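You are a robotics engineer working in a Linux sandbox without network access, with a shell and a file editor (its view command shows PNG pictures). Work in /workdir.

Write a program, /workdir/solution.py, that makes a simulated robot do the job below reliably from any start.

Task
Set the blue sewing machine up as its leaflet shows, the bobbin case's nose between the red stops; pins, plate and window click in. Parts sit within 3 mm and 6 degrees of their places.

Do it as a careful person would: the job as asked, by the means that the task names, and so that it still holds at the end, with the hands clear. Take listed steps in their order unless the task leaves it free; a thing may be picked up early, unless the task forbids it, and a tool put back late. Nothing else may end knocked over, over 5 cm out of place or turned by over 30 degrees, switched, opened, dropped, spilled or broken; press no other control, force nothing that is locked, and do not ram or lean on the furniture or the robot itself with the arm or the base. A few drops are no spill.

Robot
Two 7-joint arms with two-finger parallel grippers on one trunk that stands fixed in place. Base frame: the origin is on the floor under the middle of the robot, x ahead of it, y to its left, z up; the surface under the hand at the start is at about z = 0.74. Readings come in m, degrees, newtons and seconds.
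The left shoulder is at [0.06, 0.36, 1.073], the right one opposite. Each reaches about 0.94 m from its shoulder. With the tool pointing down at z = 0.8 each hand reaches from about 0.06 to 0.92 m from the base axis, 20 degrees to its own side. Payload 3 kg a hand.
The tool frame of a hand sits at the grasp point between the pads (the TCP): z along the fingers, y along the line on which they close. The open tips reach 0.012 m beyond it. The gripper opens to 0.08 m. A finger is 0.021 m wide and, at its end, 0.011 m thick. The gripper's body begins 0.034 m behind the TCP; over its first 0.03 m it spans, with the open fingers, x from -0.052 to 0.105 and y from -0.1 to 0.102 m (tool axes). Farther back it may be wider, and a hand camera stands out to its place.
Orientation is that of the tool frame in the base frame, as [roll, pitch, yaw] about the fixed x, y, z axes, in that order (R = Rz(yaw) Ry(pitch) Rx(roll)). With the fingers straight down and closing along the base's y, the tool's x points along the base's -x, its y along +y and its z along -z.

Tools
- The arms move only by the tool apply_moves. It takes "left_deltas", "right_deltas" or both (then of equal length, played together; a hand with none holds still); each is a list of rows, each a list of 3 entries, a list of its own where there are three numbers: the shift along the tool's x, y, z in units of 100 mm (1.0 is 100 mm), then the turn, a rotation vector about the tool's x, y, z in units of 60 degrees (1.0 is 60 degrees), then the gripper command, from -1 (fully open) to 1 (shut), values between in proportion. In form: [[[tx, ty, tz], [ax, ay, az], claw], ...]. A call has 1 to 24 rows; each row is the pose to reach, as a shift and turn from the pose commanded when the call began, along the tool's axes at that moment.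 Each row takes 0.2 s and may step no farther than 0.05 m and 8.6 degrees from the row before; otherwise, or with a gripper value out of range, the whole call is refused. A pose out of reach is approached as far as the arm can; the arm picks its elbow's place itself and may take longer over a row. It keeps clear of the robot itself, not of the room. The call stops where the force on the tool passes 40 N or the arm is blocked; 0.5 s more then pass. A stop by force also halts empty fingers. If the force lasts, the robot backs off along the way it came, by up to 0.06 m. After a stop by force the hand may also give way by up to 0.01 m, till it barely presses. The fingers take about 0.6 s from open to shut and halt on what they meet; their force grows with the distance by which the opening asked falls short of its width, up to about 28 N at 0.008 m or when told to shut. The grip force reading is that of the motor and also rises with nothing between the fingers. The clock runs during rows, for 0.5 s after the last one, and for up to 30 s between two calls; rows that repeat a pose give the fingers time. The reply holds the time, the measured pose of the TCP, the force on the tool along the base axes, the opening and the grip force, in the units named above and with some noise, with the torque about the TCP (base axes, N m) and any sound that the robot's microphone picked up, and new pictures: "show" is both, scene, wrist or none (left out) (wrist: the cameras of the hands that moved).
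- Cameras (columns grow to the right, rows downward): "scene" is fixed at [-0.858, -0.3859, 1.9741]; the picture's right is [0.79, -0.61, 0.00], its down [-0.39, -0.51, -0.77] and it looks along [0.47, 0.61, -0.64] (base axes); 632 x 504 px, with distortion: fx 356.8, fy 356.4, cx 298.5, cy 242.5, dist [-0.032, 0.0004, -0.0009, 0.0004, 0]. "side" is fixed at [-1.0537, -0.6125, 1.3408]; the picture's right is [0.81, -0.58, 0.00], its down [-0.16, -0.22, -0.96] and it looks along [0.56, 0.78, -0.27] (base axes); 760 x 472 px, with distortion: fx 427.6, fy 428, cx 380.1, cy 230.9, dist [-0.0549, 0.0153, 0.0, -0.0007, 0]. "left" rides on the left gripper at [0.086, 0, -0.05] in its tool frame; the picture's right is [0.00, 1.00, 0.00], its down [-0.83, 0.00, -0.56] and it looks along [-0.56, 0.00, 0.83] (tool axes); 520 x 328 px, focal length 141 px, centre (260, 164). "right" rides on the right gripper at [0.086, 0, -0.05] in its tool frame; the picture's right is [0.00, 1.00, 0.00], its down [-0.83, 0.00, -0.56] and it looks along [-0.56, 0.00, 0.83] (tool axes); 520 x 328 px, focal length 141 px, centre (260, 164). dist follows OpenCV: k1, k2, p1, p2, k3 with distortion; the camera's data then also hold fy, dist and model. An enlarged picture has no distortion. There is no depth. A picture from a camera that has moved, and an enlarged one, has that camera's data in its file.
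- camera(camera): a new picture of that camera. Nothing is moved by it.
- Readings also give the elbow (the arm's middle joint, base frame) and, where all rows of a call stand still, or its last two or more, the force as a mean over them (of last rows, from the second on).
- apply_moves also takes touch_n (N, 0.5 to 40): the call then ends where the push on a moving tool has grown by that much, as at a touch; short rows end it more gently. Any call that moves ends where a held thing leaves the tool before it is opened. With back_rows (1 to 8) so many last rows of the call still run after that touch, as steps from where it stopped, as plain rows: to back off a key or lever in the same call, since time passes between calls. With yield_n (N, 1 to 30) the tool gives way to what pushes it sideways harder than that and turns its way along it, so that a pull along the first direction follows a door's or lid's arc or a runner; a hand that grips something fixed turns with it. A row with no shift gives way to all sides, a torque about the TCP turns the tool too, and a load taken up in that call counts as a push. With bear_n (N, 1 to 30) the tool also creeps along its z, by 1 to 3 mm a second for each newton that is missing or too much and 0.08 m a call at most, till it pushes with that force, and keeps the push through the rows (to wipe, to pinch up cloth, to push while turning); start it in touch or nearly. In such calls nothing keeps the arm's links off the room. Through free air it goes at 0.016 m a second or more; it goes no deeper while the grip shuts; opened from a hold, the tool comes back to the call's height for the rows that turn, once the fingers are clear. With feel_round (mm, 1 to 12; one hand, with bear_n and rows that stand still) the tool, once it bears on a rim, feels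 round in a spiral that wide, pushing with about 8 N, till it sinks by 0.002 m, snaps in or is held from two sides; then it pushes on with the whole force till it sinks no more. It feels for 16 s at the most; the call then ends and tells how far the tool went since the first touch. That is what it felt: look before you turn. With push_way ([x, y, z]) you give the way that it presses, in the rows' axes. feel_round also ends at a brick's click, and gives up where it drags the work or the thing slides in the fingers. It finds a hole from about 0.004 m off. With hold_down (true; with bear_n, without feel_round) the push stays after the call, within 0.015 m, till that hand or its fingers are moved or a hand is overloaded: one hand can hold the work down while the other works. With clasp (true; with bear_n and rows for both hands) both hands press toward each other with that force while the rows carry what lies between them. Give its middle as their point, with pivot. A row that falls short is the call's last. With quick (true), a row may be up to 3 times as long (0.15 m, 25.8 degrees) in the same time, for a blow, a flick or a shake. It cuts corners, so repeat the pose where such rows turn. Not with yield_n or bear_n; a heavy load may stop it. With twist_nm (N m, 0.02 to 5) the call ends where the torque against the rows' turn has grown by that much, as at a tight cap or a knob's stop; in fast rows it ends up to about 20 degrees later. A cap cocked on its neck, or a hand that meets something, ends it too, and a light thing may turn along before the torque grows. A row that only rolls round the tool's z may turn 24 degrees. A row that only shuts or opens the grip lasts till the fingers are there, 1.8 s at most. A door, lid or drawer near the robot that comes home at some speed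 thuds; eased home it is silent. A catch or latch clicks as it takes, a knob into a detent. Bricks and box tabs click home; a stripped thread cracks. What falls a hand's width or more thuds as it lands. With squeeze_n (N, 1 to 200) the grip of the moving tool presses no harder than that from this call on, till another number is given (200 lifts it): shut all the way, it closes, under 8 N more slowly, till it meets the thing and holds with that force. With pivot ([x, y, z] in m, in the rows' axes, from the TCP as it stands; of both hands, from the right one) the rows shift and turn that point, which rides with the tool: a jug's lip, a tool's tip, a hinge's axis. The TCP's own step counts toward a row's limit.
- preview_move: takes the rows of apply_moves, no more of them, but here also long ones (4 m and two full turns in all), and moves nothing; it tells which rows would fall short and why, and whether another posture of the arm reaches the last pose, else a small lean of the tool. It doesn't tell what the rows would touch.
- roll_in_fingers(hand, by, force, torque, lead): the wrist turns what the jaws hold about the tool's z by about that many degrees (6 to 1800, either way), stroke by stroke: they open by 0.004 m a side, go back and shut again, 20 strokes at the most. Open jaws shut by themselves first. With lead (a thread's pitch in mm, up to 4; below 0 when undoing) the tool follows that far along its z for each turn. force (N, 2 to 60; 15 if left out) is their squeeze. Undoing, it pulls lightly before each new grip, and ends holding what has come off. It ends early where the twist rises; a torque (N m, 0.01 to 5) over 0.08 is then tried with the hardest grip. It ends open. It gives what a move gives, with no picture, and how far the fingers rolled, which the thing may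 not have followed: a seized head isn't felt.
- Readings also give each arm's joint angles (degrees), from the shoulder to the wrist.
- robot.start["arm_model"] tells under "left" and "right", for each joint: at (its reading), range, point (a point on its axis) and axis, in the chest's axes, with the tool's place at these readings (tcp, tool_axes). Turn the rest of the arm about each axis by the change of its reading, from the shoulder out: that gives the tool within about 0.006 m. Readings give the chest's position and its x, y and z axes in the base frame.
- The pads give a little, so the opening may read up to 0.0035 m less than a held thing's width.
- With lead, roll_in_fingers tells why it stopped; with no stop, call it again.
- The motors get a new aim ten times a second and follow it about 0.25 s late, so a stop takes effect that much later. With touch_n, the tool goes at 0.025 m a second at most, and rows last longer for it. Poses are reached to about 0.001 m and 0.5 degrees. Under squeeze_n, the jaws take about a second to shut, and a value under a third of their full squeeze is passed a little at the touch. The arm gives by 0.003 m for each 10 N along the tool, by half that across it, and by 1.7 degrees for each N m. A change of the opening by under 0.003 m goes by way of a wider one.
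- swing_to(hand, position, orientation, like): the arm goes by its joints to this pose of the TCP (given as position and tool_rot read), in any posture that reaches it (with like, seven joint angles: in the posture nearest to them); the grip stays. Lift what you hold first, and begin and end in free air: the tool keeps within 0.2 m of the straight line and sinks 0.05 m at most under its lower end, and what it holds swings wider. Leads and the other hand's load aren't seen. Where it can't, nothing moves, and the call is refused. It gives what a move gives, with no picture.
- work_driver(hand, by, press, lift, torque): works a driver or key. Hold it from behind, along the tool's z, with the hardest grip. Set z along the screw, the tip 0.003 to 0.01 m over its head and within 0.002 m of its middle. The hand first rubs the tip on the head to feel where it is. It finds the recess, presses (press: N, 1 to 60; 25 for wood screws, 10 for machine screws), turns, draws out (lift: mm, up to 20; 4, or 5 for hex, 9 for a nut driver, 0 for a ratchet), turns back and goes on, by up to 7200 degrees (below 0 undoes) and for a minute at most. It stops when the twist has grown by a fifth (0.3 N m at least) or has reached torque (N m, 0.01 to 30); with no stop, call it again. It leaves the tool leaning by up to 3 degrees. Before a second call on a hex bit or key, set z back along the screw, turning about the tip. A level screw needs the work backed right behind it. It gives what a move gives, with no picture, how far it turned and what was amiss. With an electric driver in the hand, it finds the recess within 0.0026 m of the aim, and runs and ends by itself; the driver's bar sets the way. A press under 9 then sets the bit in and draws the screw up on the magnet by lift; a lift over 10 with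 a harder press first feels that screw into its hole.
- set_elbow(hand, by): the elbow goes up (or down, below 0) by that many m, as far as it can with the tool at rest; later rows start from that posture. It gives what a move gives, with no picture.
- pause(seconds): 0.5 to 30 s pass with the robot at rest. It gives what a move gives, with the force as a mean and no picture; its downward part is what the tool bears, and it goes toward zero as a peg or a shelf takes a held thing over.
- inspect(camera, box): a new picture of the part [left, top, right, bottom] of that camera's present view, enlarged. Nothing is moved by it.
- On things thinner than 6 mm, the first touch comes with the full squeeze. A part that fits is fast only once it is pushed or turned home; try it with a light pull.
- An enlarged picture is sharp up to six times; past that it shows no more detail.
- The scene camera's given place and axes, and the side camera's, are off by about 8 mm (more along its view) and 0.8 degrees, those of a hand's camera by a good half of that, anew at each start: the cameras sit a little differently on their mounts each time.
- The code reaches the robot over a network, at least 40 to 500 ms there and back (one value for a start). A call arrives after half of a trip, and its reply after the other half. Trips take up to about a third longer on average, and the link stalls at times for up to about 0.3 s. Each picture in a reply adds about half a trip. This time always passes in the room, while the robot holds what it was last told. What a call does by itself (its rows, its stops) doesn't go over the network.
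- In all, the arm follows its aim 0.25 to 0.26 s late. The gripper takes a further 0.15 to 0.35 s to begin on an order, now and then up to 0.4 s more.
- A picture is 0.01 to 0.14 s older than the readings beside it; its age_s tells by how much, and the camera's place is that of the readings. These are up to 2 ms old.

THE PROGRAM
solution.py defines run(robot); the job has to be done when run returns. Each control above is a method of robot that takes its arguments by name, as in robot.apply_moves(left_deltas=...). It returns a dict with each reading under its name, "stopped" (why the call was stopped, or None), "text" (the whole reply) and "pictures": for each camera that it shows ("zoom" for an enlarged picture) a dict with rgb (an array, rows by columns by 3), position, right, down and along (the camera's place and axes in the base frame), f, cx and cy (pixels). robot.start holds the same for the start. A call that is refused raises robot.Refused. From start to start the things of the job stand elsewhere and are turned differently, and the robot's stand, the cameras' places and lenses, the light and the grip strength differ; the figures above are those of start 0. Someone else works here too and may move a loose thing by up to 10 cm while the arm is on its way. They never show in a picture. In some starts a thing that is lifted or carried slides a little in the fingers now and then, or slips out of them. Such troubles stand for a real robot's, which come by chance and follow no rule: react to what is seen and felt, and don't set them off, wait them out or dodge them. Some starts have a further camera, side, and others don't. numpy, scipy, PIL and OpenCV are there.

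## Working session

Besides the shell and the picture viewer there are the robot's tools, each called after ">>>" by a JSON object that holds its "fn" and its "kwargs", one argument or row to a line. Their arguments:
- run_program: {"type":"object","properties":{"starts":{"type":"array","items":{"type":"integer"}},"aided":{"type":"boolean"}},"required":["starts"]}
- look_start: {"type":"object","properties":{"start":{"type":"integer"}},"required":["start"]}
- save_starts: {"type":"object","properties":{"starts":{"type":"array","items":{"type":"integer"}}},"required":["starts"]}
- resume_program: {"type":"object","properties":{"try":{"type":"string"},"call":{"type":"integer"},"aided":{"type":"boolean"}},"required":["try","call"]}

Start 0 reads:
clock: 0.0
left_position: [0.5391, 0.3108, 1.0427]
left_tool_rot: [180.0, 0.0, -180.0]
left_force: [-0.7, -0.6, -0.3]
left_wrist_torque: [0.02, -0.01, 0.0]
left_gripper_width: 0.0798
left_grasp_force: 0.2
left_joint angles: [1.6, -9.4, 4.2, 133.7, 0.8, 55.7, 5.2]
left_elbow: [0.088, 0.3538, 1.3965]
right_position: [0.6154, -0.1933, 1.0918]
right_tool_rot: [-180.0, 0.0, -180.0]
right_force: [1.1, 0.7, 1.0]
right_wrist_torque: [-0.02, 0.02, -0.03]
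right_gripper_width: 0.0802
right_grasp_force: 0.1
right_joint angles: [12.1, 4.7, 4.7, 109.6, -0.4, 65.7, 17.0]
right_elbow: [0.1664, -0.329, 1.384]
chest position: [-0.0001, 0.0001, 1.073]
chest axes: [[1.0, 0.0, 0.0], [0.0, 1.0, 0.0], [0.0, 0.0, 1.0]]
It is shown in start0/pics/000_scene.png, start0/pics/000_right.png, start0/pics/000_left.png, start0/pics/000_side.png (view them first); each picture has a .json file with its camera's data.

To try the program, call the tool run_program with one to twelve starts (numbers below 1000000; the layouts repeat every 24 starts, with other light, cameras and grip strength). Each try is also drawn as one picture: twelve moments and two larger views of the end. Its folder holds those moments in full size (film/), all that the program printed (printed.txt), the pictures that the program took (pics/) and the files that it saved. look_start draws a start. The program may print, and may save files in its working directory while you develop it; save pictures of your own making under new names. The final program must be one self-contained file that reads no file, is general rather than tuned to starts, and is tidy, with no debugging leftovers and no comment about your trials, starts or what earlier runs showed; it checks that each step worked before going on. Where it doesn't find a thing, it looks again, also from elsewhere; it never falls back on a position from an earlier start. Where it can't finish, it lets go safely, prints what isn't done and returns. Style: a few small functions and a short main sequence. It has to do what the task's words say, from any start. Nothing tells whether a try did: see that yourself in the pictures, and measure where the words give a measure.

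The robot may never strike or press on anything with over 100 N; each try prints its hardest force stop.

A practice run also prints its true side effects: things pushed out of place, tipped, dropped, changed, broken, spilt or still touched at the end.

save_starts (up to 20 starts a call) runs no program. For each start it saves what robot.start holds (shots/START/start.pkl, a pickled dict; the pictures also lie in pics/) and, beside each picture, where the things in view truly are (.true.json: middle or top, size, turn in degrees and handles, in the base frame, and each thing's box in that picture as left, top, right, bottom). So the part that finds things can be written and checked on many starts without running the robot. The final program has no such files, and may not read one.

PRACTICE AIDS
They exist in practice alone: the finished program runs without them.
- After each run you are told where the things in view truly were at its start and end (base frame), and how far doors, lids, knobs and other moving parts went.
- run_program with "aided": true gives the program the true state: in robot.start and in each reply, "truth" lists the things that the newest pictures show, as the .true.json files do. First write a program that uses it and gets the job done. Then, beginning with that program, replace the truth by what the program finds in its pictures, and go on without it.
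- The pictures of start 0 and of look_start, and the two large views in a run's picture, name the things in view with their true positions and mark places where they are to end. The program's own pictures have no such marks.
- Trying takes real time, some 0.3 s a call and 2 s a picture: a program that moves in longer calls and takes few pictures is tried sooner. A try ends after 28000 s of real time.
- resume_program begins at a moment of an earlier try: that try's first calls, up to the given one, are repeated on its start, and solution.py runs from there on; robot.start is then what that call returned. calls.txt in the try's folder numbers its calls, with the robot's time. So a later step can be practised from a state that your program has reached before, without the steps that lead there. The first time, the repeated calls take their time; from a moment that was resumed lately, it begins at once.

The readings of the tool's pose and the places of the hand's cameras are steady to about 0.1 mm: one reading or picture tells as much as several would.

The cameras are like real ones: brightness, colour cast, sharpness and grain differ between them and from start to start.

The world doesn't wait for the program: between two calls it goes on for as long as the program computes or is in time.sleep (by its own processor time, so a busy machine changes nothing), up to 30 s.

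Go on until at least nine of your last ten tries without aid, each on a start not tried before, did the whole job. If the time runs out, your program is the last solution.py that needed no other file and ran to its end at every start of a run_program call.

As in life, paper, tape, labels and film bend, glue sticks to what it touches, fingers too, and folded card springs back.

```bash
cd /workdir; ls -laR . | head -60; for f in start0/pics/*.json; do echo $f; cat $f; echo; done
```

```text
.:
total 16
drwxr-xr-x  4 agent agent 4096 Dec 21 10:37 .
drwxr-xr-x 22 root  root  4096 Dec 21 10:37 ..
drwxr-xr-x  2 agent agent 4096 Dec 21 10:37 pics
drwxr-xr-x  3 agent agent 4096 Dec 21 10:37 start0

./pics:
total 8
drwxr-xr-x 2 agent agent 4096 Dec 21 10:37 .
drwxr-xr-x 4 agent agent 4096 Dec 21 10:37 ..

./start0:
total 12
drwxr-xr-x 3 agent agent 4096 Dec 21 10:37 .
drwxr-xr-x 4 agent agent 4096 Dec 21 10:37 ..
drwxr-xr-x 2 agent agent 4096 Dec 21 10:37 pics

./start0/pics:
total 1468
drwxr-xr-x 2 agent agent   4096 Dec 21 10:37 .
drwxr-xr-x 3 agent agent   4096 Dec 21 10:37 ..
-rw-r--r-- 1 agent agent    196 Jan  1  1970 000_left.json
-rw-r--r-- 1 agent agent 253194 Jan  1  1970 000_left.png
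-rw-r--r-- 1 agent agent    193 Jan  1  1970 000_right.json
-rw-r--r-- 1 agent agent 241638 Jan  1  1970 000_right.png
-rw-r--r-- 1 agent agent    276 Jan  1  1970 000_scene.json
-rw-r--r-- 1 agent agent 459941 Jan  1  1970 000_scene.png
-rw-r--r-- 1 agent agent    276 Jan  1  1970 000_side.json
-rw-r--r-- 1 agent agent 516529 Jan  1  1970 000_side.png
start0/pics/000_left.json
{"position": [0.4524, 0.3108, 1.0936], "right": [0.0004, 1.0, 0.0001], "down": [0.8266, -0.0003, 0.5628], "along": [0.5628, -0.0002, -0.8266], "f": 141.2, "cx": 260.0, "cy": 164.0, "age_s": 0.018}
start0/pics/000_right.json
{"position": [0.5286, -0.1926, 1.1418], "right": [0.0004, 1.0, 0.0003], "down": [0.8267, -0.0005, 0.5626], "along": [0.5626, 0.0, -0.8267], "f": 141.2, "cx": 260.0, "cy": 164.0, "age_s": 0.043}
start0/pics/000_scene.json
{"position": [-0.858, -0.3859, 1.9741], "right": [0.791, -0.6118, 0.0], "down": [-0.3922, -0.5071, -0.7675], "along": [0.4696, 0.6071, -0.6411], "f": 356.8, "cx": 298.5, "cy": 242.5, "fy": 356.4, "dist": [-0.032, 0.0004, -0.0009, 0.0004, 0], "model": "radial", "age_s": 0.027}
start0/pics/000_side.json
{"position": [-1.0537, -0.6125, 1.3408], "right": [0.8149, -0.5796, 0.0], "down": [-0.1593, -0.2239, -0.9615], "along": [0.5573, 0.7835, -0.2748], "f": 427.6, "cx": 380.1, "cy": 230.9, "fy": 428.0, "dist": [-0.0549, 0.0153, 0.0, -0.0007, 0], "model": "radial", "age_s": 0.026}
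```

View /workdir/start0/pics/000_scene.png

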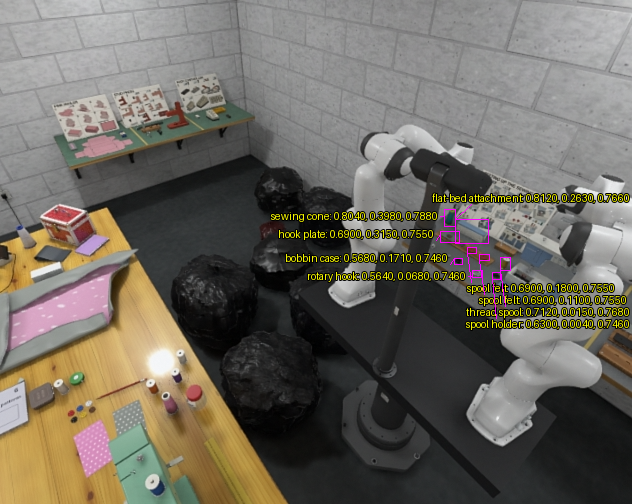

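View /workdir/start0/pics/000_right.png

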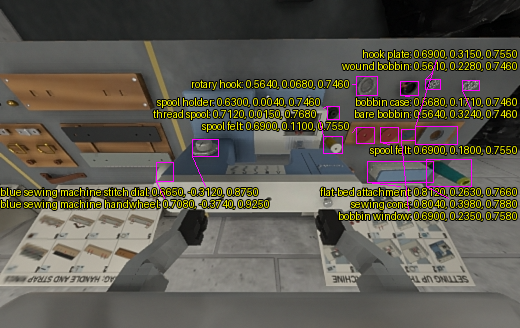

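View /workdir/start0/pics/000_left.png

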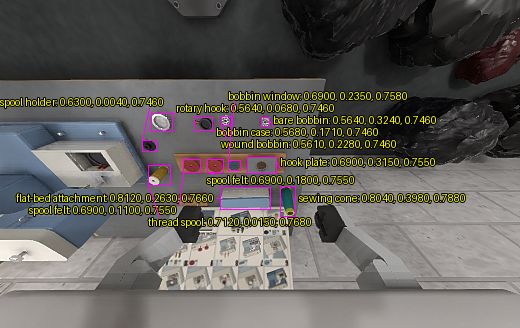

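View /workdir/start0/pics/000_side.png

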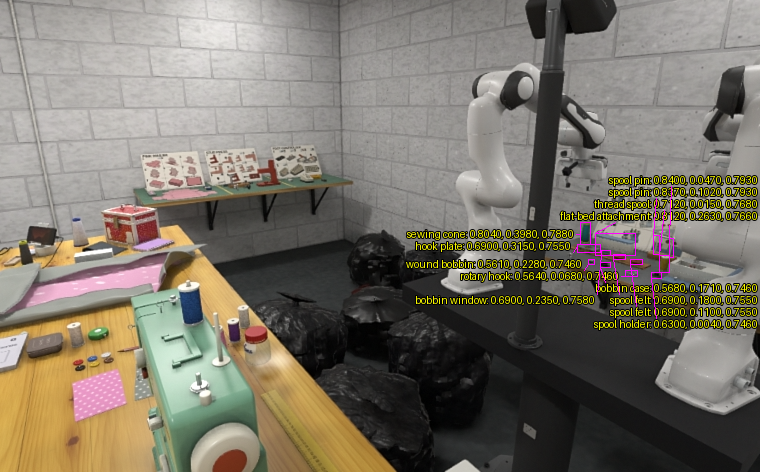

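>>> {"fn": "save_starts", "kwargs": {
  "starts": [0,1,2,3,4,5,6,7,8,9,10,11]
}}

```text
shots/0: start.pkl, pics/000_scene.true.json, pics/000_right.true.json, pics/000_left.true.json, pics/000_side.true.json
shots/1: start.pkl, pics/000_scene.true.json, pics/000_right.true.json, pics/000_left.true.json, pics/000_side.true.json
shots/2: start.pkl, pics/000_scene.true.json, pics/000_right.true.json, pics/000_left.true.json, pics/000_side.true.json
shots/3: start.pkl, pics/000_scene.true.json, pics/000_right.true.json, pics/000_left.true.json, pics/000_side.true.json
shots/4: start.pkl, pics/000_scene.true.json, pics/000_right.true.json, pics/000_left.true.json, pics/000_side.true.json
shots/5: start.pkl, pics/000_scene.true.json, pics/000_right.true.json, pics/000_left.true.json, pics/000_side.true.json
shots/6: start.pkl, pics/000_scene.true.json, pics/000_right.true.json, pics/000_left.true.json, pics/000_side.true.json
shots/7: start.pkl, pics/000_scene.true.json, pics/000_right.true.json, pics/000_left.true.json, pics/000_side.true.json
shots/8: start.pkl, pics/000_scene.true.json, pics/000_right.true.json, pics/000_left.true.json, pics/000_side.true.json
shots/9: start.pkl, pics/000_scene.true.json, pics/000_right.true.json, pics/000_left.true.json, pics/000_side.true.json
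shots/10: start.pkl, pics/000_scene.true.json, pics/000_right.true.json, pics/000_left.true.json, pics/000_side.true.json
shots/11: start.pkl, pics/000_scene.true.json, pics/000_right.true.json, pics/000_left.true.json, pics/000_side.true.json
```

```bash
cd /workdir; nproc; free -g; python3 -c "import numpy, scipy, cv2, PIL, sys; print(sys.version, numpy.__version__, scipy.__version__, cv2.__version__, PIL.__version__)"; pip list 2>/dev/null | head -60
```

```text
2
               total        used        free      shared  buff/cache   available
Mem:               3           0           3           0           0           3
Swap:              0           0           0
3.13.15 (main, Aug  5 2026, 12:25:43) [GCC 15.3.0] 2.3.5 1.16.1 4.12.0 12.3.0
```

```bash
cd /workdir; cat shots/0/pics/000_left.true.json; echo; cat shots/0/pics/000_right.true.json; echo; python3 -c "
import pickle
d=pickle.load(open('shots/0/start.pkl','rb'))
for k,v in d.items():
    if k=='pictures':
        for c,p in v.items(): print(c,{a:(b if a!='rgb' else b.shape) for a,b in p.items()})
    else: print(k,repr(v))
"
```

```text
{"time_s": 0.0, "things": [{"name": "rotary hook", "centre": [0.564, 0.068, 0.746], "size": [0.042, 0.042, 0.011], "yaw": -2.0, "tilt": 0, "foot_top_z": [0.74, 0.751], "box": [151, 113, 172, 131]}, {"name": "bobbin case", "centre": [0.568, 0.171, 0.746], "size": [0.03, 0.041, 0.012], "yaw": 163.0, "tilt": 0, "foot_top_z": [0.74, 0.752], "box": [194, 117, 212, 130]}, {"name": "wound bobbin", "centre": [0.561, 0.228, 0.746], "size": [0.02, 0.02, 0.012], "yaw": -105.0, "tilt": 0, "foot_top_z": [0.74, 0.752], "box": [221, 116, 231, 125]}, {"name": "bare bobbin", "centre": [0.564, 0.324, 0.746], "size": [0.02, 0.02, 0.012], "yaw": -115.0, "tilt": 0, "foot_top_z": [0.74, 0.752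], "box": [261, 117, 269, 126]}, {"name": "flat-bed attachment", "centre": [0.812, 0.263, 0.766], "size": [0.156, 0.042, 0.052], "yaw": 92.0, "tilt": 0, "foot_top_z": [0.74, 0.792], "box": [220, 187, 270, 209]}, {"name": "spool felt", "centre": [0.69, 0.18, 0.755], "size": [0.046, 0.046, 0.004], "yaw": -90.0, "tilt": 0, "foot_top_z": [0.753, 0.757], "box": [207, 159, 223, 172]}, {"name": "spool felt", "centre": [0.69, 0.11, 0.755], "size": [0.046, 0.046, 0.004], "yaw": -90.0, "tilt": 0, "foot_top_z": [0.753, 0.757], "box": [183, 159, 200, 172]}, {"name": "sewing cone", "centre": [0.804, 0.398, 0.788], "size": [0.04, 0.038, 0.095], "yaw": 13.0, "tilt": 0, "foot_top_z": [0.74, 0.835], "box": [280, 186, 295, 216]}, {"name": "thread spool", "centre": [0.712, 0.015, 0.768], "size": [0.029, 0.029, 0.056], "yaw": 77.0, "tilt": 0, "foot_top_z": [0.74, 0.796], "box": [148, 165, 170, 185]}, {"name": "spool holder", "centre": [0.63, 0.004, 0.746], "size": [0.034, 0.034, 0.013], "yaw": -112.0, "tilt": 0, "foot_top_z": [0.74, 0.753], "box": [142, 140, 156, 151]}, {"name": "hook plate", "centre": [0.69, 0.315, 0.755], "size": [0.082, 0.053, 0.005], "yaw": -90.0, "tilt": 0, "foot_top_z": [0.753, 0.758], "box": [247, 157, 276, 173]}, {"name": "bobbin window", "centre": [0.69, 0.235, 0.758], "size": [0.034, 0.034, 0.01], "yaw": -90.0, "tilt": 0, "foot_top_z": [0.753, 0.763], "box": [228, 160, 240, 170]}, {"name": "spool pin", "centre": [0.837, 0.102, 0.793], "size": [0.009, 0.009, 0.094], "yaw": -86.0, "tilt": 0, "foot_top_z": [0.746, 0.84]}, {"name": "spool pin", "centre": [0.84, 0.047, 0.793], "size": [0.009, 0.009, 0.094], "yaw": -86.0, "tilt": 0, "foot_top_z": [0.746, 0.84]}, {"name": "blue sewing machine stitch dial", "centre": [0.665, -0.312, 0.875], "moves": "turns", "axis": [1.0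, 0.0, 0.0], "pivot": [0.673, -0.312, 0.875], "now": 0.0, "shut_open": [0.0, 240.0]}, {"name": "blue sewing machine handwheel", "centre": [0.708, -0.374, 0.925], "moves": "turns", "axis": [0.0, -1.0, 0.0], "pivot": [0.708, -0.364, 0.925], "now": 0.0, "shut_open": [0.0, 360.0]}]}
{"time_s": 0.0, "things": [{"name": "rotary hook", "centre": [0.564, 0.068, 0.746], "size": [0.042, 0.042, 0.011], "yaw": -2.0, "tilt": 0, "foot_top_z": [0.74, 0.751], "box": [356, 76, 377, 95]}, {"name": "bobbin case", "centre": [0.568, 0.171, 0.746], "size": [0.03, 0.041, 0.012], "yaw": 163.0, "tilt": 0, "foot_top_z": [0.74, 0.752], "box": [400, 81, 418, 95]}, {"name": "wound bobbin", "centre": [0.561, 0.228, 0.746], "size": [0.02, 0.02, 0.012], "yaw": -105.0, "tilt": 0, "foot_top_z": [0.74, 0.752], "box": [425, 79, 440, 89]}, {"name": "bare bobbin", "centre": [0.564, 0.324, 0.746], "size": [0.02, 0.02, 0.012], "yaw": -115.0, "tilt": 0, "foot_top_z": [0.74, 0.752], "box": [462, 80, 479, 90]}, {"name": "flat-bed attachment", "centre": [0.812, 0.263, 0.766], "size": [0.156, 0.042, 0.052], "yaw": 92.0, "tilt": 0, "foot_top_z": [0.74, 0.792], "box": [367, 161, 433, 182]}, {"name": "spool felt", "centre": [0.69, 0.18, 0.755], "size": [0.046, 0.046, 0.004], "yaw": -90.0, "tilt": 0, "foot_top_z": [0.753, 0.757], "box": [380, 127, 398, 142]}, {"name": "spool felt", "centre": [0.69, 0.11, 0.755], "size": [0.046, 0.046, 0.004], "yaw": -90.0, "tilt": 0, "foot_top_z": [0.753, 0.757], "box": [356, 127, 374, 143]}, {"name": "sewing cone", "centre": [0.804, 0.398, 0.788], "size": [0.04, 0.038, 0.095], "yaw": 13.0, "tilt": 0, "foot_top_z": [0.74, 0.835], "box": [426, 159, 471, 186]}, {"name": "thread spool", "centre": [0.712, 0.015, 0.768], "size": [0.029, 0.029, 0.056], "yaw": 77.0, "tilt": 0, "foot_top_z": [0.74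, 0.796], "box": [323, 136, 342, 153]}, {"name": "spool holder", "centre": [0.63, 0.004, 0.746], "size": [0.034, 0.034, 0.013], "yaw": -112.0, "tilt": 0, "foot_top_z": [0.74, 0.753], "box": [327, 106, 339, 119]}, {"name": "hook plate", "centre": [0.69, 0.315, 0.755], "size": [0.082, 0.053, 0.005], "yaw": -90.0, "tilt": 0, "foot_top_z": [0.753, 0.758], "box": [415, 126, 457, 144]}, {"name": "bobbin window", "centre": [0.69, 0.235, 0.758], "size": [0.034, 0.034, 0.01], "yaw": -90.0, "tilt": 0, "foot_top_z": [0.753, 0.763], "box": [401, 129, 415, 140]}, {"name": "spool pin", "centre": [0.837, 0.102, 0.793], "size": [0.009, 0.009, 0.094], "yaw": -86.0, "tilt": 0, "foot_top_z": [0.746, 0.84]}, {"name": "spool pin", "centre": [0.84, 0.047, 0.793], "size": [0.009, 0.009, 0.094], "yaw": -86.0, "tilt": 0, "foot_top_z": [0.746, 0.84]}, {"name": "blue sewing machine stitch dial", "centre": [0.665, -0.312, 0.875], "moves": "turns", "axis": [1.0, 0.0, 0.0], "pivot": [0.673, -0.312, 0.875], "now": 0.0, "shut_open": [0.0, 240.0], "box": [192, 139, 218, 156]}, {"name": "blue sewing machine handwheel", "centre": [0.708, -0.374, 0.925], "moves": "turns", "axis": [0.0, -1.0, 0.0], "pivot": [0.708, -0.364, 0.925], "now": 0.0, "shut_open": [0.0, 360.0], "box": [156, 162, 173, 181]}]}
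stopped None
text 'clock: 0.0\nleft_position: [0.5391, 0.3108, 1.0427]\nleft_tool_rot: [180.0, 0.0, -180.0]\nleft_force: [-0.7, -0.6, -0.3]\nleft_wrist_torque: [0.02, -0.01, 0.0]\nleft_gripper_width: 0.0798\nleft_grasp_force: 0.2\nleft_joint angles: [1.6, -9.4, 4.2, 133.7, 0.8, 55.7, 5.2]\nleft_elbow: [0.088, 0.3538, 1.3965]\nright_position: [0.6154, -0.1933, 1.0918]\nright_tool_rot: [-180.0, 0.0, -180.0]\nright_force: [1.1, 0.7, 1.0]\nright_wrist_torque: [-0.02, 0.02, -0.03]\nright_gripper_width: 0.0802\nright_grasp_force: 0.1\nright_joint angles: [12.1, 4.7, 4.7, 109.6, -0.4, 65.7, 17.0]\nright_elbow: [0.1664, -0.329, 1.384]\nchest position: [-0.0001, 0.0001, 1.073]\nchest axes: [[1.0, 0.0, 0.0], [0.0, 1.0, 0.0], [0.0, 0.0, 1.0]]'
clock 0.0
left_position [0.5391, 0.3108, 1.0427]
left_tool_rot [180.0, 0.0, -180.0]
left_force [-0.7, -0.6, -0.3]
left_wrist_torque [0.02, -0.01, 0.0]
left_gripper_width 0.0798
left_grasp_force 0.2
left_joint angles [1.6, -9.4, 4.2, 133.7, 0.8, 55.7, 5.2]
left_elbow [0.088, 0.3538, 1.3965]
right_position [0.6154, -0.1933, 1.0918]
right_tool_rot [-180.0, 0.0, -180.0]
right_force [1.1, 0.7, 1.0]
right_wrist_torque [-0.02, 0.02, -0.03]
right_gripper_width 0.0802
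right_grasp_force 0.1
right_joint angles [12.1, 4.7, 4.7, 109.6, -0.4, 65.7, 17.0]
right_elbow [0.1664, -0.329, 1.384]
chest position [-0.0001, 0.0001, 1.073]
chest axes [[1.0, 0.0, 0.0], [0.0, 1.0, 0.0], [0.0, 0.0, 1.0]]
scene {'position': array([-0.858 , -0.3859,  1.9741]), 'right': array([ 0.791 , -0.6118,  0.    ]), 'down': array([-0.3922, -0.5071, -0.7675]), 'along': array([ 0.4696,  0.6071, -0.6411]), 'f': 356.8, 'cx': 298.5, 'cy': 242.5, 'fy': 356.4, 'dist': array([-0.032 ,  0.0004, -0.0009,  0.0004,  0.    ]), 'model': 'radial', 'age_s': 0.027, 'rgb': (504, 632, 3)}
right {'position': array([ 0.5286, -0.1926,  1.1418]), 'right': array([4.e-04, 1.e+00, 3.e-04]), 'down': array([ 8.267e-01, -5.000e-04,  5.626e-01]), 'along': array([ 0.5626,  0.    , -0.8267]), 'f': 141.2, 'cx': 260.0, 'cy': 164.0, 'age_s': 0.043, 'rgb': (328, 520, 3)}
left {'position': array([0.4524, 0.3108, 1.0936]), 'right': array([4.e-04, 1.e+00, 1.e-04]), 'down': array([ 8.266e-01, -3.000e-04,  5.628e-01]), 'along': array([ 5.628e-01, -2.000e-04, -8.266e-01]), 'f': 141.2, 'cx': 260.0, 'cy': 164.0, 'age_s': 0.018, 'rgb': (328, 520, 3)}
side {'position': array([-1.0537, -0.6125,  1.3408]), 'right': array([ 0.8149, -0.5796,  0.    ]), 'down': array([-0.1593, -0.2239, -0.9615]), 'along': array([ 0.5573,  0.7835, -0.2748]), 'f': 427.6, 'cx': 380.1, 'cy': 230.9, 'fy': 428.0, 'dist': array([-0.0549,  0.0153,  0.    , -0.0007,  0.    ]), 'model': 'radial', 'age_s': 0.026, 'rgb': (472, 760, 3)}
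arm_model {'left': {'at': [1.58, -9.41, 4.17, 133.71, 0.83, 55.67, 5.23], 'range': [[-164.0, 164.0], [-99.0, 99.0], [-164.0, 164.0], [6.0, 174.0], [-164.0, 164.0], [-33.0, 179.0], [-209.0, 119.0]], 'point': [[0.06, 0.36, 0.0], [0.06, 0.36, 0.0], [0.0084, 0.3614, 0.3118], [0.0893, 0.3532, 0.3252], [0.4514, 0.3189, 0.1768], [0.4514, 0.3189, 0.1768], [0.539, 0.3108, 0.0698]], 'axis': [[0.0, 0.0, -1.0], [0.0275, 0.9996, 0.0], [0.1634, -0.0045, -0.9866], [0.0992, 0.995, 0.0119], [-0.8225, 0.0753, 0.5638], [0.0911, 0.9958, 0.0], [-0.0001, 0.0, 1.0]], 'slides': [False, False, False, False, False, False, False], 'tcp': [0.539, 0.3108, -0.0302], 'tool_axes': [[-1.0, 0.0, -0.0001], [0.0, 1.0, 0.0], [0.0001, 0.0, -1.0]]}, 'right': {'at': [12.12, 4.69, 4.74, 109.58, -0.42, 65.74, 17.02], 'range': [[-164.0, 164.0], [-99.0, 99.0], [-164.0, 164.0], [6.0, 174.0], [-164.0, 164.0], [-33.0, 179.0], [-209.0, 119.0]], 'point': [[0.06, -0.36, 0.0], [0.06, -0.36, 0.0], [0.0852, -0.3546, 0.3149], [0.1639, -0.3307, 0.3082], [0.5313, -0.2189, 0.2257], [0.5313, -0.2189, 0.2257], [0.6154, -0.1931, 0.1187]], 'axis': [[0.0, 0.0, 1.0], [-0.2099, 0.9777, 0.0], [0.0799, 0.0172, 0.9967], [-0.2898, 0.9571, 0.0068], [0.8718, 0.2669, -0.4108], [-0.2927, 0.9562, 0.0], [0.0, 0.0, -1.0]], 'slides': [False, False, False, False, False, False, False], 'tcp': [0.6154, -0.1931, 0.0187], 'tool_axes': [[-1.0, 0.0, 0.0], [0.0, 1.0, 0.0], [0.0, 0.0, -1.0]]}}
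```

```bash
cd /workdir; mkdir -p v; python3 -c "
import pickle, numpy as np, cv2
rows=[]
for s in range(6):
    d=pickle.load(open(f'shots/{s}/start.pkl','rb'))
    r=np.hstack([d['pictures'][c]['rgb'][::-1,::-1] for c in ('left','right')])
    rows.append(r)
im=np.vstack([np.hstack(rows[i:i+2]) for i in range(0,6,2)])
cv2.imwrite('v/a.png',im[...,::-1])
"
```

```text
(no output)
```

View /workdir/v/a.png

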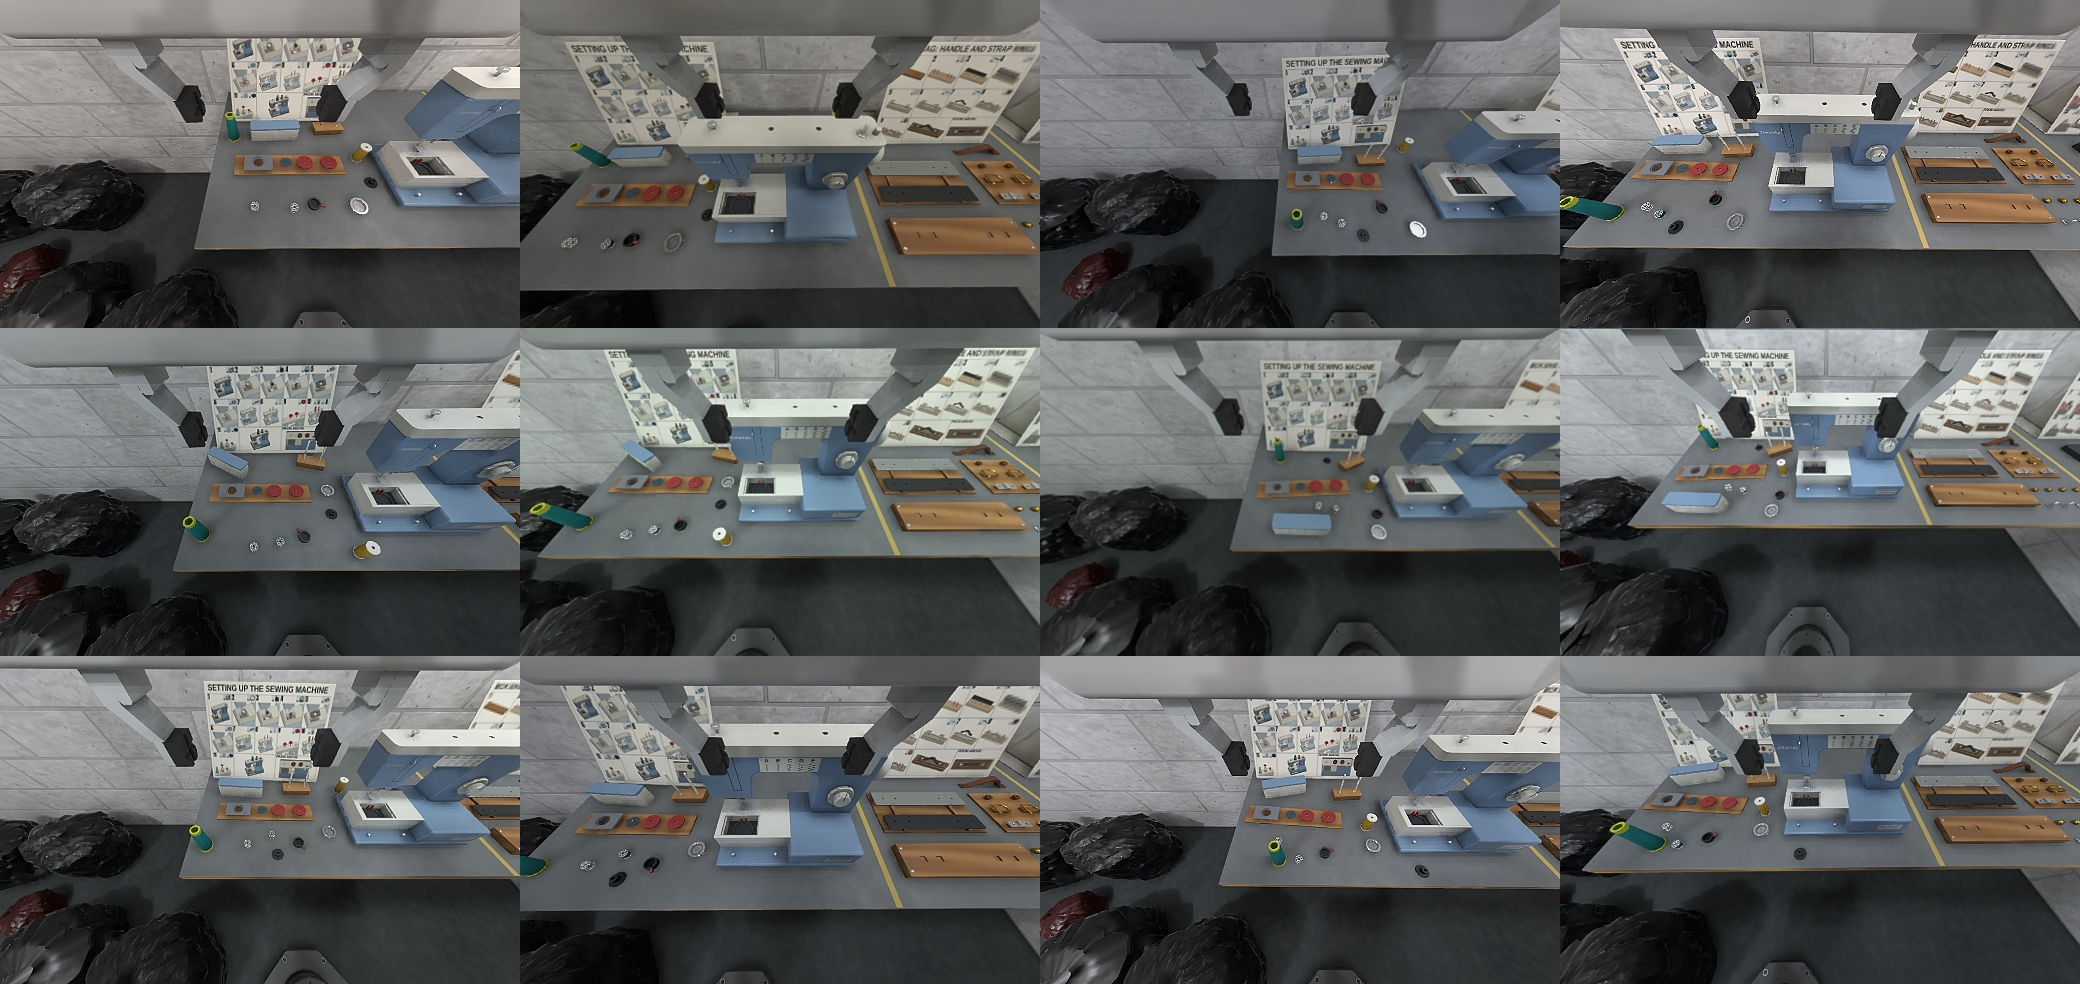

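>>> {"fn": "save_starts", "kwargs": {
  "starts": [12,13,14,15,16,17,18,19,20,21,22,23]
}}

```text
shots/12: start.pkl, pics/000_scene.true.json, pics/000_right.true.json, pics/000_left.true.json, pics/000_side.true.json
shots/13: start.pkl, pics/000_scene.true.json, pics/000_right.true.json, pics/000_left.true.json, pics/000_side.true.json
shots/14: start.pkl, pics/000_scene.true.json, pics/000_right.true.json, pics/000_left.true.json, pics/000_side.true.json
shots/15: start.pkl, pics/000_scene.true.json, pics/000_right.true.json, pics/000_left.true.json, pics/000_side.true.json
shots/16: start.pkl, pics/000_scene.true.json, pics/000_right.true.json, pics/000_left.true.json, pics/000_side.true.json
shots/17: start.pkl, pics/000_scene.true.json, pics/000_right.true.json, pics/000_left.true.json, pics/000_side.true.json
shots/18: start.pkl, pics/000_scene.true.json, pics/000_right.true.json, pics/000_left.true.json, pics/000_side.true.json
shots/19: start.pkl, pics/000_scene.true.json, pics/000_right.true.json, pics/000_left.true.json, pics/000_side.true.json
shots/20: start.pkl, pics/000_scene.true.json, pics/000_right.true.json, pics/000_left.true.json, pics/000_side.true.json
shots/21: start.pkl, pics/000_scene.true.json, pics/000_right.true.json, pics/000_left.true.json, pics/000_side.true.json
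shots/22: start.pkl, pics/000_scene.true.json, pics/000_right.true.json, pics/000_left.true.json, pics/000_side.true.json
shots/23: start.pkl, pics/000_scene.true.json, pics/000_right.true.json, pics/000_left.true.json, pics/000_side.true.json
```

```bash
cd /workdir; cat > tab.py <<'E'
import json,glob,collections,pickle
T=collections.defaultdict(list)
for s in range(24):
    seen={}
    for f in glob.glob(f'shots/{s}/pics/*.true.json'):
        for t in json.load(open(f))['things']:
            seen[(t['name'],tuple(t['centre']))]=t
    for (n,c),t in sorted(seen.items()):
        T[n].append((s,c,t.get('yaw'),t.get('axis')))
for n,l in T.items():
    print(n)
    print('  '+'; '.join(f"{s}:{int(c[0]*1000)},{int(c[1]*1000)},{int(c[2]*1000)},{'' if y is None else int(y)}{'' if a is None else a[:2]}" for s,c,y,a in l))
for s in range(24):
    d=pickle.load(open(f'shots/{s}/start.pkl','rb'))
    print(s,d['left_position'],d['right_position'],d['chest position'],[ (k,p['f']) for k,p in d['pictures'].items() if k in('left','right')])
E
python3 tab.py
```

```text
bare bobbin
  0:564,324,746,-115; 1:573,209,746,-14; 2:528,259,746,-19; 3:607,250,746,-116; 4:567,278,746,-80; 5:646,260,746,-23; 6:605,349,746,-150; 7:647,332,746,-119; 8:634,288,746,-54; 9:540,259,746,64; 10:642,248,746,-30; 11:525,199,746,-99; 12:622,288,746,-91; 13:582,289,746,-177; 14:680,254,746,4; 15:512,210,746,-83; 16:568,273,746,-128; 17:582,100,746,-61; 18:604,324,746,42; 19:580,223,746,-83; 20:616,269,746,-126; 21:596,222,746,150; 22:616,260,746,-82; 23:661,197,746,-102
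blue sewing machine handwheel
  0:708,-374,925,[0.0, -1.0]; 1:708,-474,925,[0.0, -1.0]; 4:708,-374,925,[0.0, -1.0]; 6:808,-324,925,[0.0, -1.0]; 8:708,-324,925,[0.0, -1.0]; 9:708,-374,925,[0.0, -1.0]; 11:708,-374,925,[0.0, -1.0]; 12:758,-374,925,[0.0, -1.0]; 14:758,-424,925,[0.0, -1.0]; 15:708,-474,925,[0.0, -1.0]; 16:708,-424,925,[0.0, -1.0]; 19:708,-474,925,[0.0, -1.0]; 20:708,-374,925,[0.0, -1.0]; 23:808,-374,925,[0.0, -1.0]
blue sewing machine stitch dial
  0:665,-312,875,[1.0, 0.0]; 1:665,-412,875,[1.0, 0.0]; 2:665,-312,875,[1.0, 0.0]; 3:665,-262,875,[1.0, 0.0]; 4:665,-312,875,[1.0, 0.0]; 5:715,-362,875,[1.0, 0.0]; 6:765,-262,875,[1.0, 0.0]; 7:715,-312,875,[1.0, 0.0]; 8:665,-262,875,[1.0, 0.0]; 9:665,-312,875,[1.0, 0.0]; 10:715,-262,875,[1.0, 0.0]; 11:665,-312,875,[1.0, 0.0]; 12:715,-312,875,[1.0, 0.0]; 13:665,-362,875,[1.0, 0.0]; 14:715,-362,875,[1.0, 0.0]; 15:665,-412,875,[1.0, 0.0]; 16:665,-362,875,[1.0, 0.0]; 17:665,-412,875,[1.0, 0.0]; 18:665,-362,875,[1.0, 0.0]; 19:665,-412,875,[1.0, 0.0]; 20:665,-312,875,[1.0, 0.0]; 22:715,-312,875,[1.0, 0.0]; 23:765,-312,875,[1.0, 0.0]
bobbin case
  0:568,171,746,163; 1:600,31,746,-67; 2:557,128,746,-54; 3:577,64,746,-169; 4:566,124,746,124; 5:610,120,746,-162; 6:648,215,746,-49; 7:580,174,746,-53; 8:636,161,746,-41; 9:563,139,746,-74; 10:612,65,746,84; 11:621,63,746,38; 12:760,32,746,-90; 13:557,95,746,12; 14:635,47,746,-93; 15:565,33,746,-20; 16:580,54,746,-51; 17:667,-46,746,177; 18:565,91,746,111; 19:619,70,746,-148; 20:596,156,746,-47; 21:581,4,746,-73; 22:609,71,746,-160; 23:630,19,746,-77
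bobbin window
  0:690,235,758,-90; 1:694,174,758,-91; 2:697,252,758,-91; 3:679,309,758,-87; 4:688,234,758,-91; 5:738,229,758,-94; 6:786,285,758,-98; 7:737,240,758,-95; 8:713,285,758,-90; 9:688,208,758,-91; 10:727,315,758,-90; 11:689,279,758,-81; 12:745,239,758,-91; 13:696,135,758,-96; 14:753,193,758,-92; 15:700,162,758,-97; 16:696,203,758,-90; 17:710,169,758,-95; 18:687,151,758,-94; 19:697,99,758,-90; 20:696,263,758,-85; 21:687,158,758,-94; 22:747,204,758,-93; 23:776,266,758,-83
flat-bed attachment
  0:812,263,766,92; 1:787,210,766,-87; 2:813,357,766,57; 3:535,307,766,88; 4:783,310,766,-94; 5:859,255,766,102; 6:905,338,766,-73; 7:843,316,766,101; 8:814,394,766,84; 9:800,276,766,64; 10:804,403,766,87; 11:799,358,766,-96; 12:854,296,766,108; 13:803,251,766,-88; 14:857,265,766,-80; 15:800,156,766,85; 16:802,201,766,-89; 17:821,215,766,-71; 18:784,282,766,-96; 19:786,194,766,93; 20:799,312,766,-103; 21:787,179,766,-87; 22:844,293,766,-83; 23:904,323,766,-115
hook plate
  0:690,315,755,-90; 1:696,254,755,-91; 2:698,332,755,-91; 3:675,389,755,-87; 4:689,314,755,-91; 5:744,308,755,-94; 6:798,364,755,-98; 7:744,320,755,-95; 8:713,365,755,-90; 9:689,288,755,-91; 10:727,395,755,-90; 11:676,358,755,-81; 12:746,319,755,-91; 13:704,215,755,-96; 14:757,273,755,-92; 15:710,241,755,-97; 16:696,283,755,-90; 17:717,249,755,-95; 18:692,231,755,-94; 19:697,179,755,-90; 20:690,342,755,-85; 21:692,237,755,-94; 22:752,284,755,-93; 23:766,345,755,-83
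rotary hook
  0:564,68,746,-2; 1:535,-50,746,-23; 2:701,24,746,-75; 3:519,85,746,-6; 4:606,27,746,94; 5:632,-16,746,17; 6:678,138,746,24; 7:619,75,746,-106; 8:573,82,746,-89; 9:567,79,746,98; 10:630,395,746,60; 11:552,338,746,-15; 12:615,59,746,81; 13:590,-17,746,-153; 14:737,-26,746,-128; 15:587,-86,746,120; 16:510,28,746,-134; 17:614,229,746,5; 18:562,-2,746,-48; 19:607,-6,746,-30; 20:530,250,746,-45; 21:593,292,746,-119; 22:570,393,746,-80; 23:627,260,746,48
sewing cone
  0:804,398,788,13; 1:554,288,788,160; 2:561,398,788,-168; 3:827,391,788,163; 4:562,399,788,119; 5:590,255,788,138; 6:666,432,788,137; 7:569,238,788,171; 8:533,275,788,151; 9:631,413,788,-14; 10:646,466,788,-165; 11:820,222,788,-109; 12:637,406,788,50; 13:516,221,788,-39; 14:649,343,788,11; 15:589,258,788,-76; 16:597,-35,788,21; 17:596,311,788,68; 18:536,266,788,-58; 19:524,140,788,28; 20:597,361,788,34; 21:574,-73,788,-121; 22:662,388,788,-160; 23:612,408,788,168
spool felt
  0:690,110,755,-90; 0:690,180,755,-90; 1:692,49,755,-91; 1:693,119,755,-91; 2:696,127,755,-91; 2:696,197,755,-91; 3:682,254,755,-87; 3:685,184,755,-87; 4:685,109,755,-91; 4:687,179,755,-91; 5:729,104,755,-94; 5:734,174,755,-94; 6:768,161,755,-98; 6:778,231,755,-98; 7:726,116,755,-95; 7:732,185,755,-95; 8:712,160,755,-90; 8:712,230,755,-90; 9:686,83,755,-91; 9:687,153,755,-91; 10:728,190,755,-90; 10:728,260,755,-90; 11:697,224,755,-81; 11:708,155,755,-81; 12:744,114,755,-91; 12:745,184,755,-91; 13:684,11,755,-96; 13:691,80,755,-96; 14:748,69,755,-92; 14:751,138,755,-92; 15:684,38,755,-97; 15:693,107,755,-97; 16:695,78,755,-90; 16:696,148,755,-90; 17:699,44,755,-95; 17:705,114,755,-95; 18:679,27,755,-94; 18:683,97,755,-94; 19:697,-26,755,-90; 19:697,44,755,-90; 20:701,208,755,-85; 20:707,138,755,-85; 21:680,33,755,-94; 21:684,103,755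,-94; 22:740,79,755,-93; 22:744,149,755,-93; 23:783,211,755,-83; 23:791,141,755,-83
spool holder
  0:630,4,746,-112; 1:520,104,746,60; 2:621,31,746,32; 3:822,199,746,-157; 4:536,191,746,-104; 5:561,-132,746,45; 6:638,53,746,178; 7:619,1,746,-89; 8:517,-7,746,-5; 9:595,15,746,150; 10:550,349,746,-154; 11:545,112,746,17; 12:580,147,746,147; 13:498,132,746,-63; 14:579,135,746,-27; 15:521,100,746,155; 16:617,181,746,-40; 17:576,0,746,-43; 18:546,176,746,124; 19:598,-93,746,171; 20:662,50,746,161; 21:602,67,746,73; 22:653,173,746,-87; 23:718,22,746,-125
spool pin
  0:837,102,793,-86; 0:840,47,793,-86; 1:772,46,793,-87; 1:775,-9,793,-87; 2:819,28,793,-105; 2:833,81,793,-105; 3:785,129,793,-62; 3:811,81,793,-62; 4:791,77,793,-90; 4:791,132,793,-90; 5:836,52,793,-85; 5:841,-2,793,-85; 6:884,137,793,-100; 6:894,191,793,-100; 7:829,115,793,-113; 7:851,166,793,-113; 8:806,150,793,-99; 8:815,204,793,-99; 9:809,136,793,-71; 9:828,84,793,-71; 10:835,132,793,-97; 10:842,187,793,-97; 11:809,90,793,-99; 11:818,144,793,-99; 12:852,90,793,-101; 12:862,144,793,-101; 13:800,47,793,-86; 13:804,-8,793,-86; 14:895,22,793,-102; 15:817,-18,793,-94; 15:821,36,793,-94; 16:791,-15,793,-92; 16:792,40,793,-92; 17:795,-25,793,-90; 17:795,30,793,-90; 18:775,68,793,-87; 18:778,13,793,-87; 19:777,3,793,-70; 19:796,-49,793,-70; 20:786,72,793,-92; 20:788,127,793,-92; 21:808,-72,793,-68; 21:829,-123,793,-68; 22:851,44,793,-106; 22:866,97,793,-106; 23:880,74,793,-118; 23:905,123,793,-118
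thread spool
  0:712,15,768,77; 1:831,-129,768,31; 2:514,-9,768,167; 3:678,70,768,73; 4:790,-59,768,-96; 5:699,-13,768,175; 6:697,58,768,110; 7:758,5,768,24; 8:634,101,768,110; 9:502,-30,768,7; 10:567,141,768,-77; 11:733,69,768,2; 12:857,-95,768,92; 13:526,-25,768,-88; 14:848,135,768,87; 15:735,-67,768,-29; 16:819,-90,768,-120; 17:807,-130,768,154; 18:809,-136,768,70; 19:532,-51,768,-84; 20:585,70,768,146; 21:795,51,768,-42; 22:549,-13,768,-69; 23:662,149,768,79
wound bobbin
  0:561,228,746,-105; 1:553,161,746,-88; 2:540,190,746,-123; 3:596,196,746,-100; 4:595,206,746,-72; 5:589,199,746,-102; 6:623,148,746,-103; 7:658,214,746,-91; 8:581,160,746,-74; 9:564,216,746,-118; 10:627,118,746,71; 11:591,164,746,86; 12:645,207,746,-124; 13:614,200,746,-70; 14:564,65,746,-81; 15:602,135,746,-105; 16:522,96,746,66; 17:626,28,746,180; 18:596,178,746,0; 19:621,133,746,-166; 20:542,184,746,-101; 21:550,120,746,-57; 22:564,220,746,-106; 23:612,194,746,-73
blue sewing machine
  2:658,-200,869,-90; 3:658,-150,869,-90; 5:708,-250,869,-90; 7:708,-200,869,-90; 10:708,-150,869,-90; 13:658,-250,869,-90; 14:708,-250,869,-90; 17:658,-300,869,-90; 18:658,-250,869,-90; 21:658,-300,869,-90; 22:708,-200,869,-90
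small parts board
  21:687,148,746,-94
0 [0.5391, 0.3108, 1.0427] [0.6154, -0.1933, 1.0918] [-0.0001, 0.0001, 1.073] [('right', 141.2), ('left', 141.2)]
1 [0.5588, 0.2779, 1.1236] [0.5338, -0.2673, 1.0958] [-0.0, 0.0, 1.0727] [('right', 141.2), ('left', 141.2)]
2 [0.5293, 0.24, 1.0735] [0.4964, -0.1552, 1.0706] [0.0001, 0.0001, 1.073] [('right', 141.2), ('left', 141.2)]
3 [0.4754, 0.3113, 1.1026] [0.4062, -0.0589, 1.0974] [-0.0001, 0.0, 1.0731] [('right', 141.2), ('left', 141.2)]
4 [0.4783, 0.2467, 1.0847] [0.5484, -0.1891, 1.0418] [-0.0, 0.0001, 1.073] [('right', 141.2), ('left', 141.2)]
5 [0.5476, 0.1948, 1.076] [0.5144, -0.1812, 1.0441] [0.0001, 0.0, 1.073] [('right', 141.2), ('left', 141.2)]
6 [0.5629, 0.4147, 1.1309] [0.6159, -0.1174, 1.1288] [-0.0002, 0.0001, 1.073] [('right', 141.2), ('left', 141.2)]
7 [0.5906, 0.3621, 1.0876] [0.5944, -0.1305, 1.076] [-0.0001, 0.0002, 1.0731] [('right', 141.2), ('left', 141.2)]
8 [0.6252, 0.3141, 1.0845] [0.6459, -0.1972, 1.1095] [0.0, 0.0001, 1.0729] [('right', 141.2), ('left', 141.2)]
9 [0.4593, 0.2295, 1.0245] [0.6731, -0.1798, 1.0761] [-0.0, 0.0, 1.073] [('right', 141.2), ('left', 141.2)]
10 [0.4322, 0.4102, 1.0615] [0.5796, -0.073, 1.1278] [0.0, 0.0, 1.073] [('right', 141.2), ('left', 141.2)]
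11 [0.5789, 0.357, 1.1116] [0.668, -0.1905, 1.0459] [0.0001, 0.0001, 1.0731] [('right', 141.2), ('left', 141.2)]
12 [0.5348, 0.3929, 1.1111] [0.6336, -0.1695, 1.1034] [0.0, 0.0002, 1.073] [('right', 141.2), ('left', 141.2)]
13 [0.5268, 0.3218, 1.0484] [0.5126, -0.1862, 1.0319] [0.0001, -0.0, 1.073] [('right', 141.2), ('left', 141.2)]
14 [0.5134, 0.2063, 1.0708] [0.5022, -0.1965, 1.0833] [-0.0002, 0.0001, 1.0731] [('right', 141.2), ('left', 141.2)]
15 [0.4886, 0.2011, 1.1109] [0.5877, -0.2706, 1.0724] [-0.0002, -0.0, 1.073] [('right', 141.2), ('left', 141.2)]
16 [0.5485, 0.2888, 1.0616] [0.6267, -0.1813, 1.1324] [-0.0, -0.0, 1.073] [('right', 141.2), ('left', 141.2)]
17 [0.5961, 0.3155, 1.0799] [0.5691, -0.2085, 1.0708] [0.0, -0.0, 1.073] [('right', 141.2), ('left', 141.2)]
18 [0.5573, 0.3088, 1.1047] [0.5888, -0.143, 1.1255] [-0.0001, -0.0001, 1.073] [('right', 141.2), ('left', 141.2)]
19 [0.5427, 0.1491, 1.0393] [0.6259, -0.2805, 1.1038] [0.0001, 0.0, 1.073] [('right', 141.2), ('left', 141.2)]
20 [0.4986, 0.3762, 1.0276] [0.5826, -0.1497, 1.0869] [-0.0001, 0.0002, 1.0731] [('right', 141.2), ('left', 141.2)]
21 [0.6081, 0.2629, 1.0781] [0.5027, -0.1221, 1.1046] [0.0001, 0.0001, 1.0729] [('right', 141.2), ('left', 141.2)]
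22 [0.4566, 0.2902, 1.0563] [0.4803, -0.0695, 1.0265] [0.0001, -0.0001, 1.0728] [('right', 141.2), ('left', 141.2)]
23 [0.5764, 0.3277, 1.0377] [0.6009, -0.211, 1.119] [-0.0001, -0.0001, 1.0729] [('right', 141.2), ('left', 141.2)]
```

```bash
cd /workdir; cat > lib0.py <<'E'
import numpy as np, cv2, pickle, time
from scipy.spatial.transform import Rotation as Rot
A=np.array
DOWN=np.diag([-1.,1.,-1.])
def rot(axis,deg): return Rot.from_euler(axis,deg,degrees=True).as_matrix()
def pose(yaw=0,pitch=0,roll=0):
    "fingers down; pitch>0 tips the fingers forward (+x); then yaw about z"
    return rot('z',yaw)@rot('y',-pitch)@rot('x',roll)@DOWN
class Arm:
    def __init__(s,robot,side):
        s.r=robot; s.side=side; s.read(robot.start); s.p=s.mp.copy(); s.R=s.mR.copy()
        s.claw=-1. if s.width>0.078 else 1.
    def read(s,rep):
        s.rep=rep; k=s.side
        s.mp=A(rep[k+'_position']); s.mR=Rot.from_euler('xyz',rep[k+'_tool_rot'],degrees=True).as_matrix()
        s.force=A(rep[k+'_force']); s.width=rep[k+'_gripper_width']
    def rows(s,poses,**kw):
        rows=[[list(map(float,s.R.T@(p-s.p)/.1)),list(map(float,Rot.from_matrix(s.R.T@R).as_rotvec(degrees=True)/60)),float(c)] for p,R,c in poses]
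        kw.setdefault('show','none')
        rep=s.r.apply_moves(**{s.side+'_deltas':rows},**kw); s.read(rep)
        s.claw=poses[-1][2]
        if rep['stopped']: s.p,s.R=s.mp.copy(),s.mR.copy(); print('STOP',rep['stopped'])
        else: s.p,s.R=A(poses[-1][0],float),poses[-1][1]
        return rep
    def go(s,p=None,R=None,claw=None,step=.04,turn=8,**kw):
        p=s.p if p is None else A(p,float); R=s.R if R is None else R; claw=s.claw if claw is None else claw
        rv=Rot.from_matrix(s.R.T@R).as_rotvec(degrees=True)
        n=int(max(1,np.ceil(np.linalg.norm(p-s.p)/step),np.ceil(np.linalg.norm(rv)/turn)))
        P=[(s.p+(p-s.p)*i/n,s.R@Rot.from_rotvec(rv*i/n,degrees=True).as_matrix(),claw) for i in range(1,n+1)]
        for i in range(0,n,24):
            rep=s.rows(P[i:i+24],**kw)
            if rep['stopped']: break
        return rep
    def look_from(s,cam,R):
        return s.go(A(cam)-R@A([.086,0,-.05]),R)
    def pic(s): return s.r.camera(camera=s.side)['pictures'][s.side]
    def zoom(s,box): return s.r.inspect(camera=s.side,box=[int(b) for b in box])['pictures']['zoom']
    def zoom_at(s,pt,rad):
        c=s.mp+s.mR@A([.086,0,-.05]); M=s.mR@A([[0,1,0],[-.8266,0,-.5628],[-.5628,0,.8266]]).T
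        q=M.T@(A(pt)-c); u,v=260+141.2*q[0]/q[2],164+141.2*q[1]/q[2]; r=141.2*rad/q[2]
        return s.zoom([max(0,u-r),max(0,v-r),min(520,u+r),min(328,v+r)])
def save(name,pic):
    pickle.dump(pic,open(name+'.pkl','wb')); cv2.imwrite(name+'.png',pic['rgb'][...,::-1])
    print(name,pic['rgb'].shape,pic['f'],pic['cx'],pic['cy'])
E
cat > e1.py <<'E'
def run(robot):
    L=Arm(robot,'left'); Rr=Arm(robot,'right')
    Rr.go([.45,-.4,1.1])
    t=time.time()
    rep=L.look_from([.60,.25,1.05],pose(0,10)); print(rep['text'])
    L.go(claw=-1)
    p=L.pic(); save('a0',p)
    print(time.time()-t)
    save('a1',L.zoom([160,100,360,260]))
    print(time.time()-t)
    rep=L.look_from([.68,.25,1.02],pose(0,50)); print(rep['text'])
    save('a2',L.pic())
    save('a3',L.zoom([160,100,360,260]))
E
cat lib0.py e1.py > solution.py
```

```text
(no output)
```

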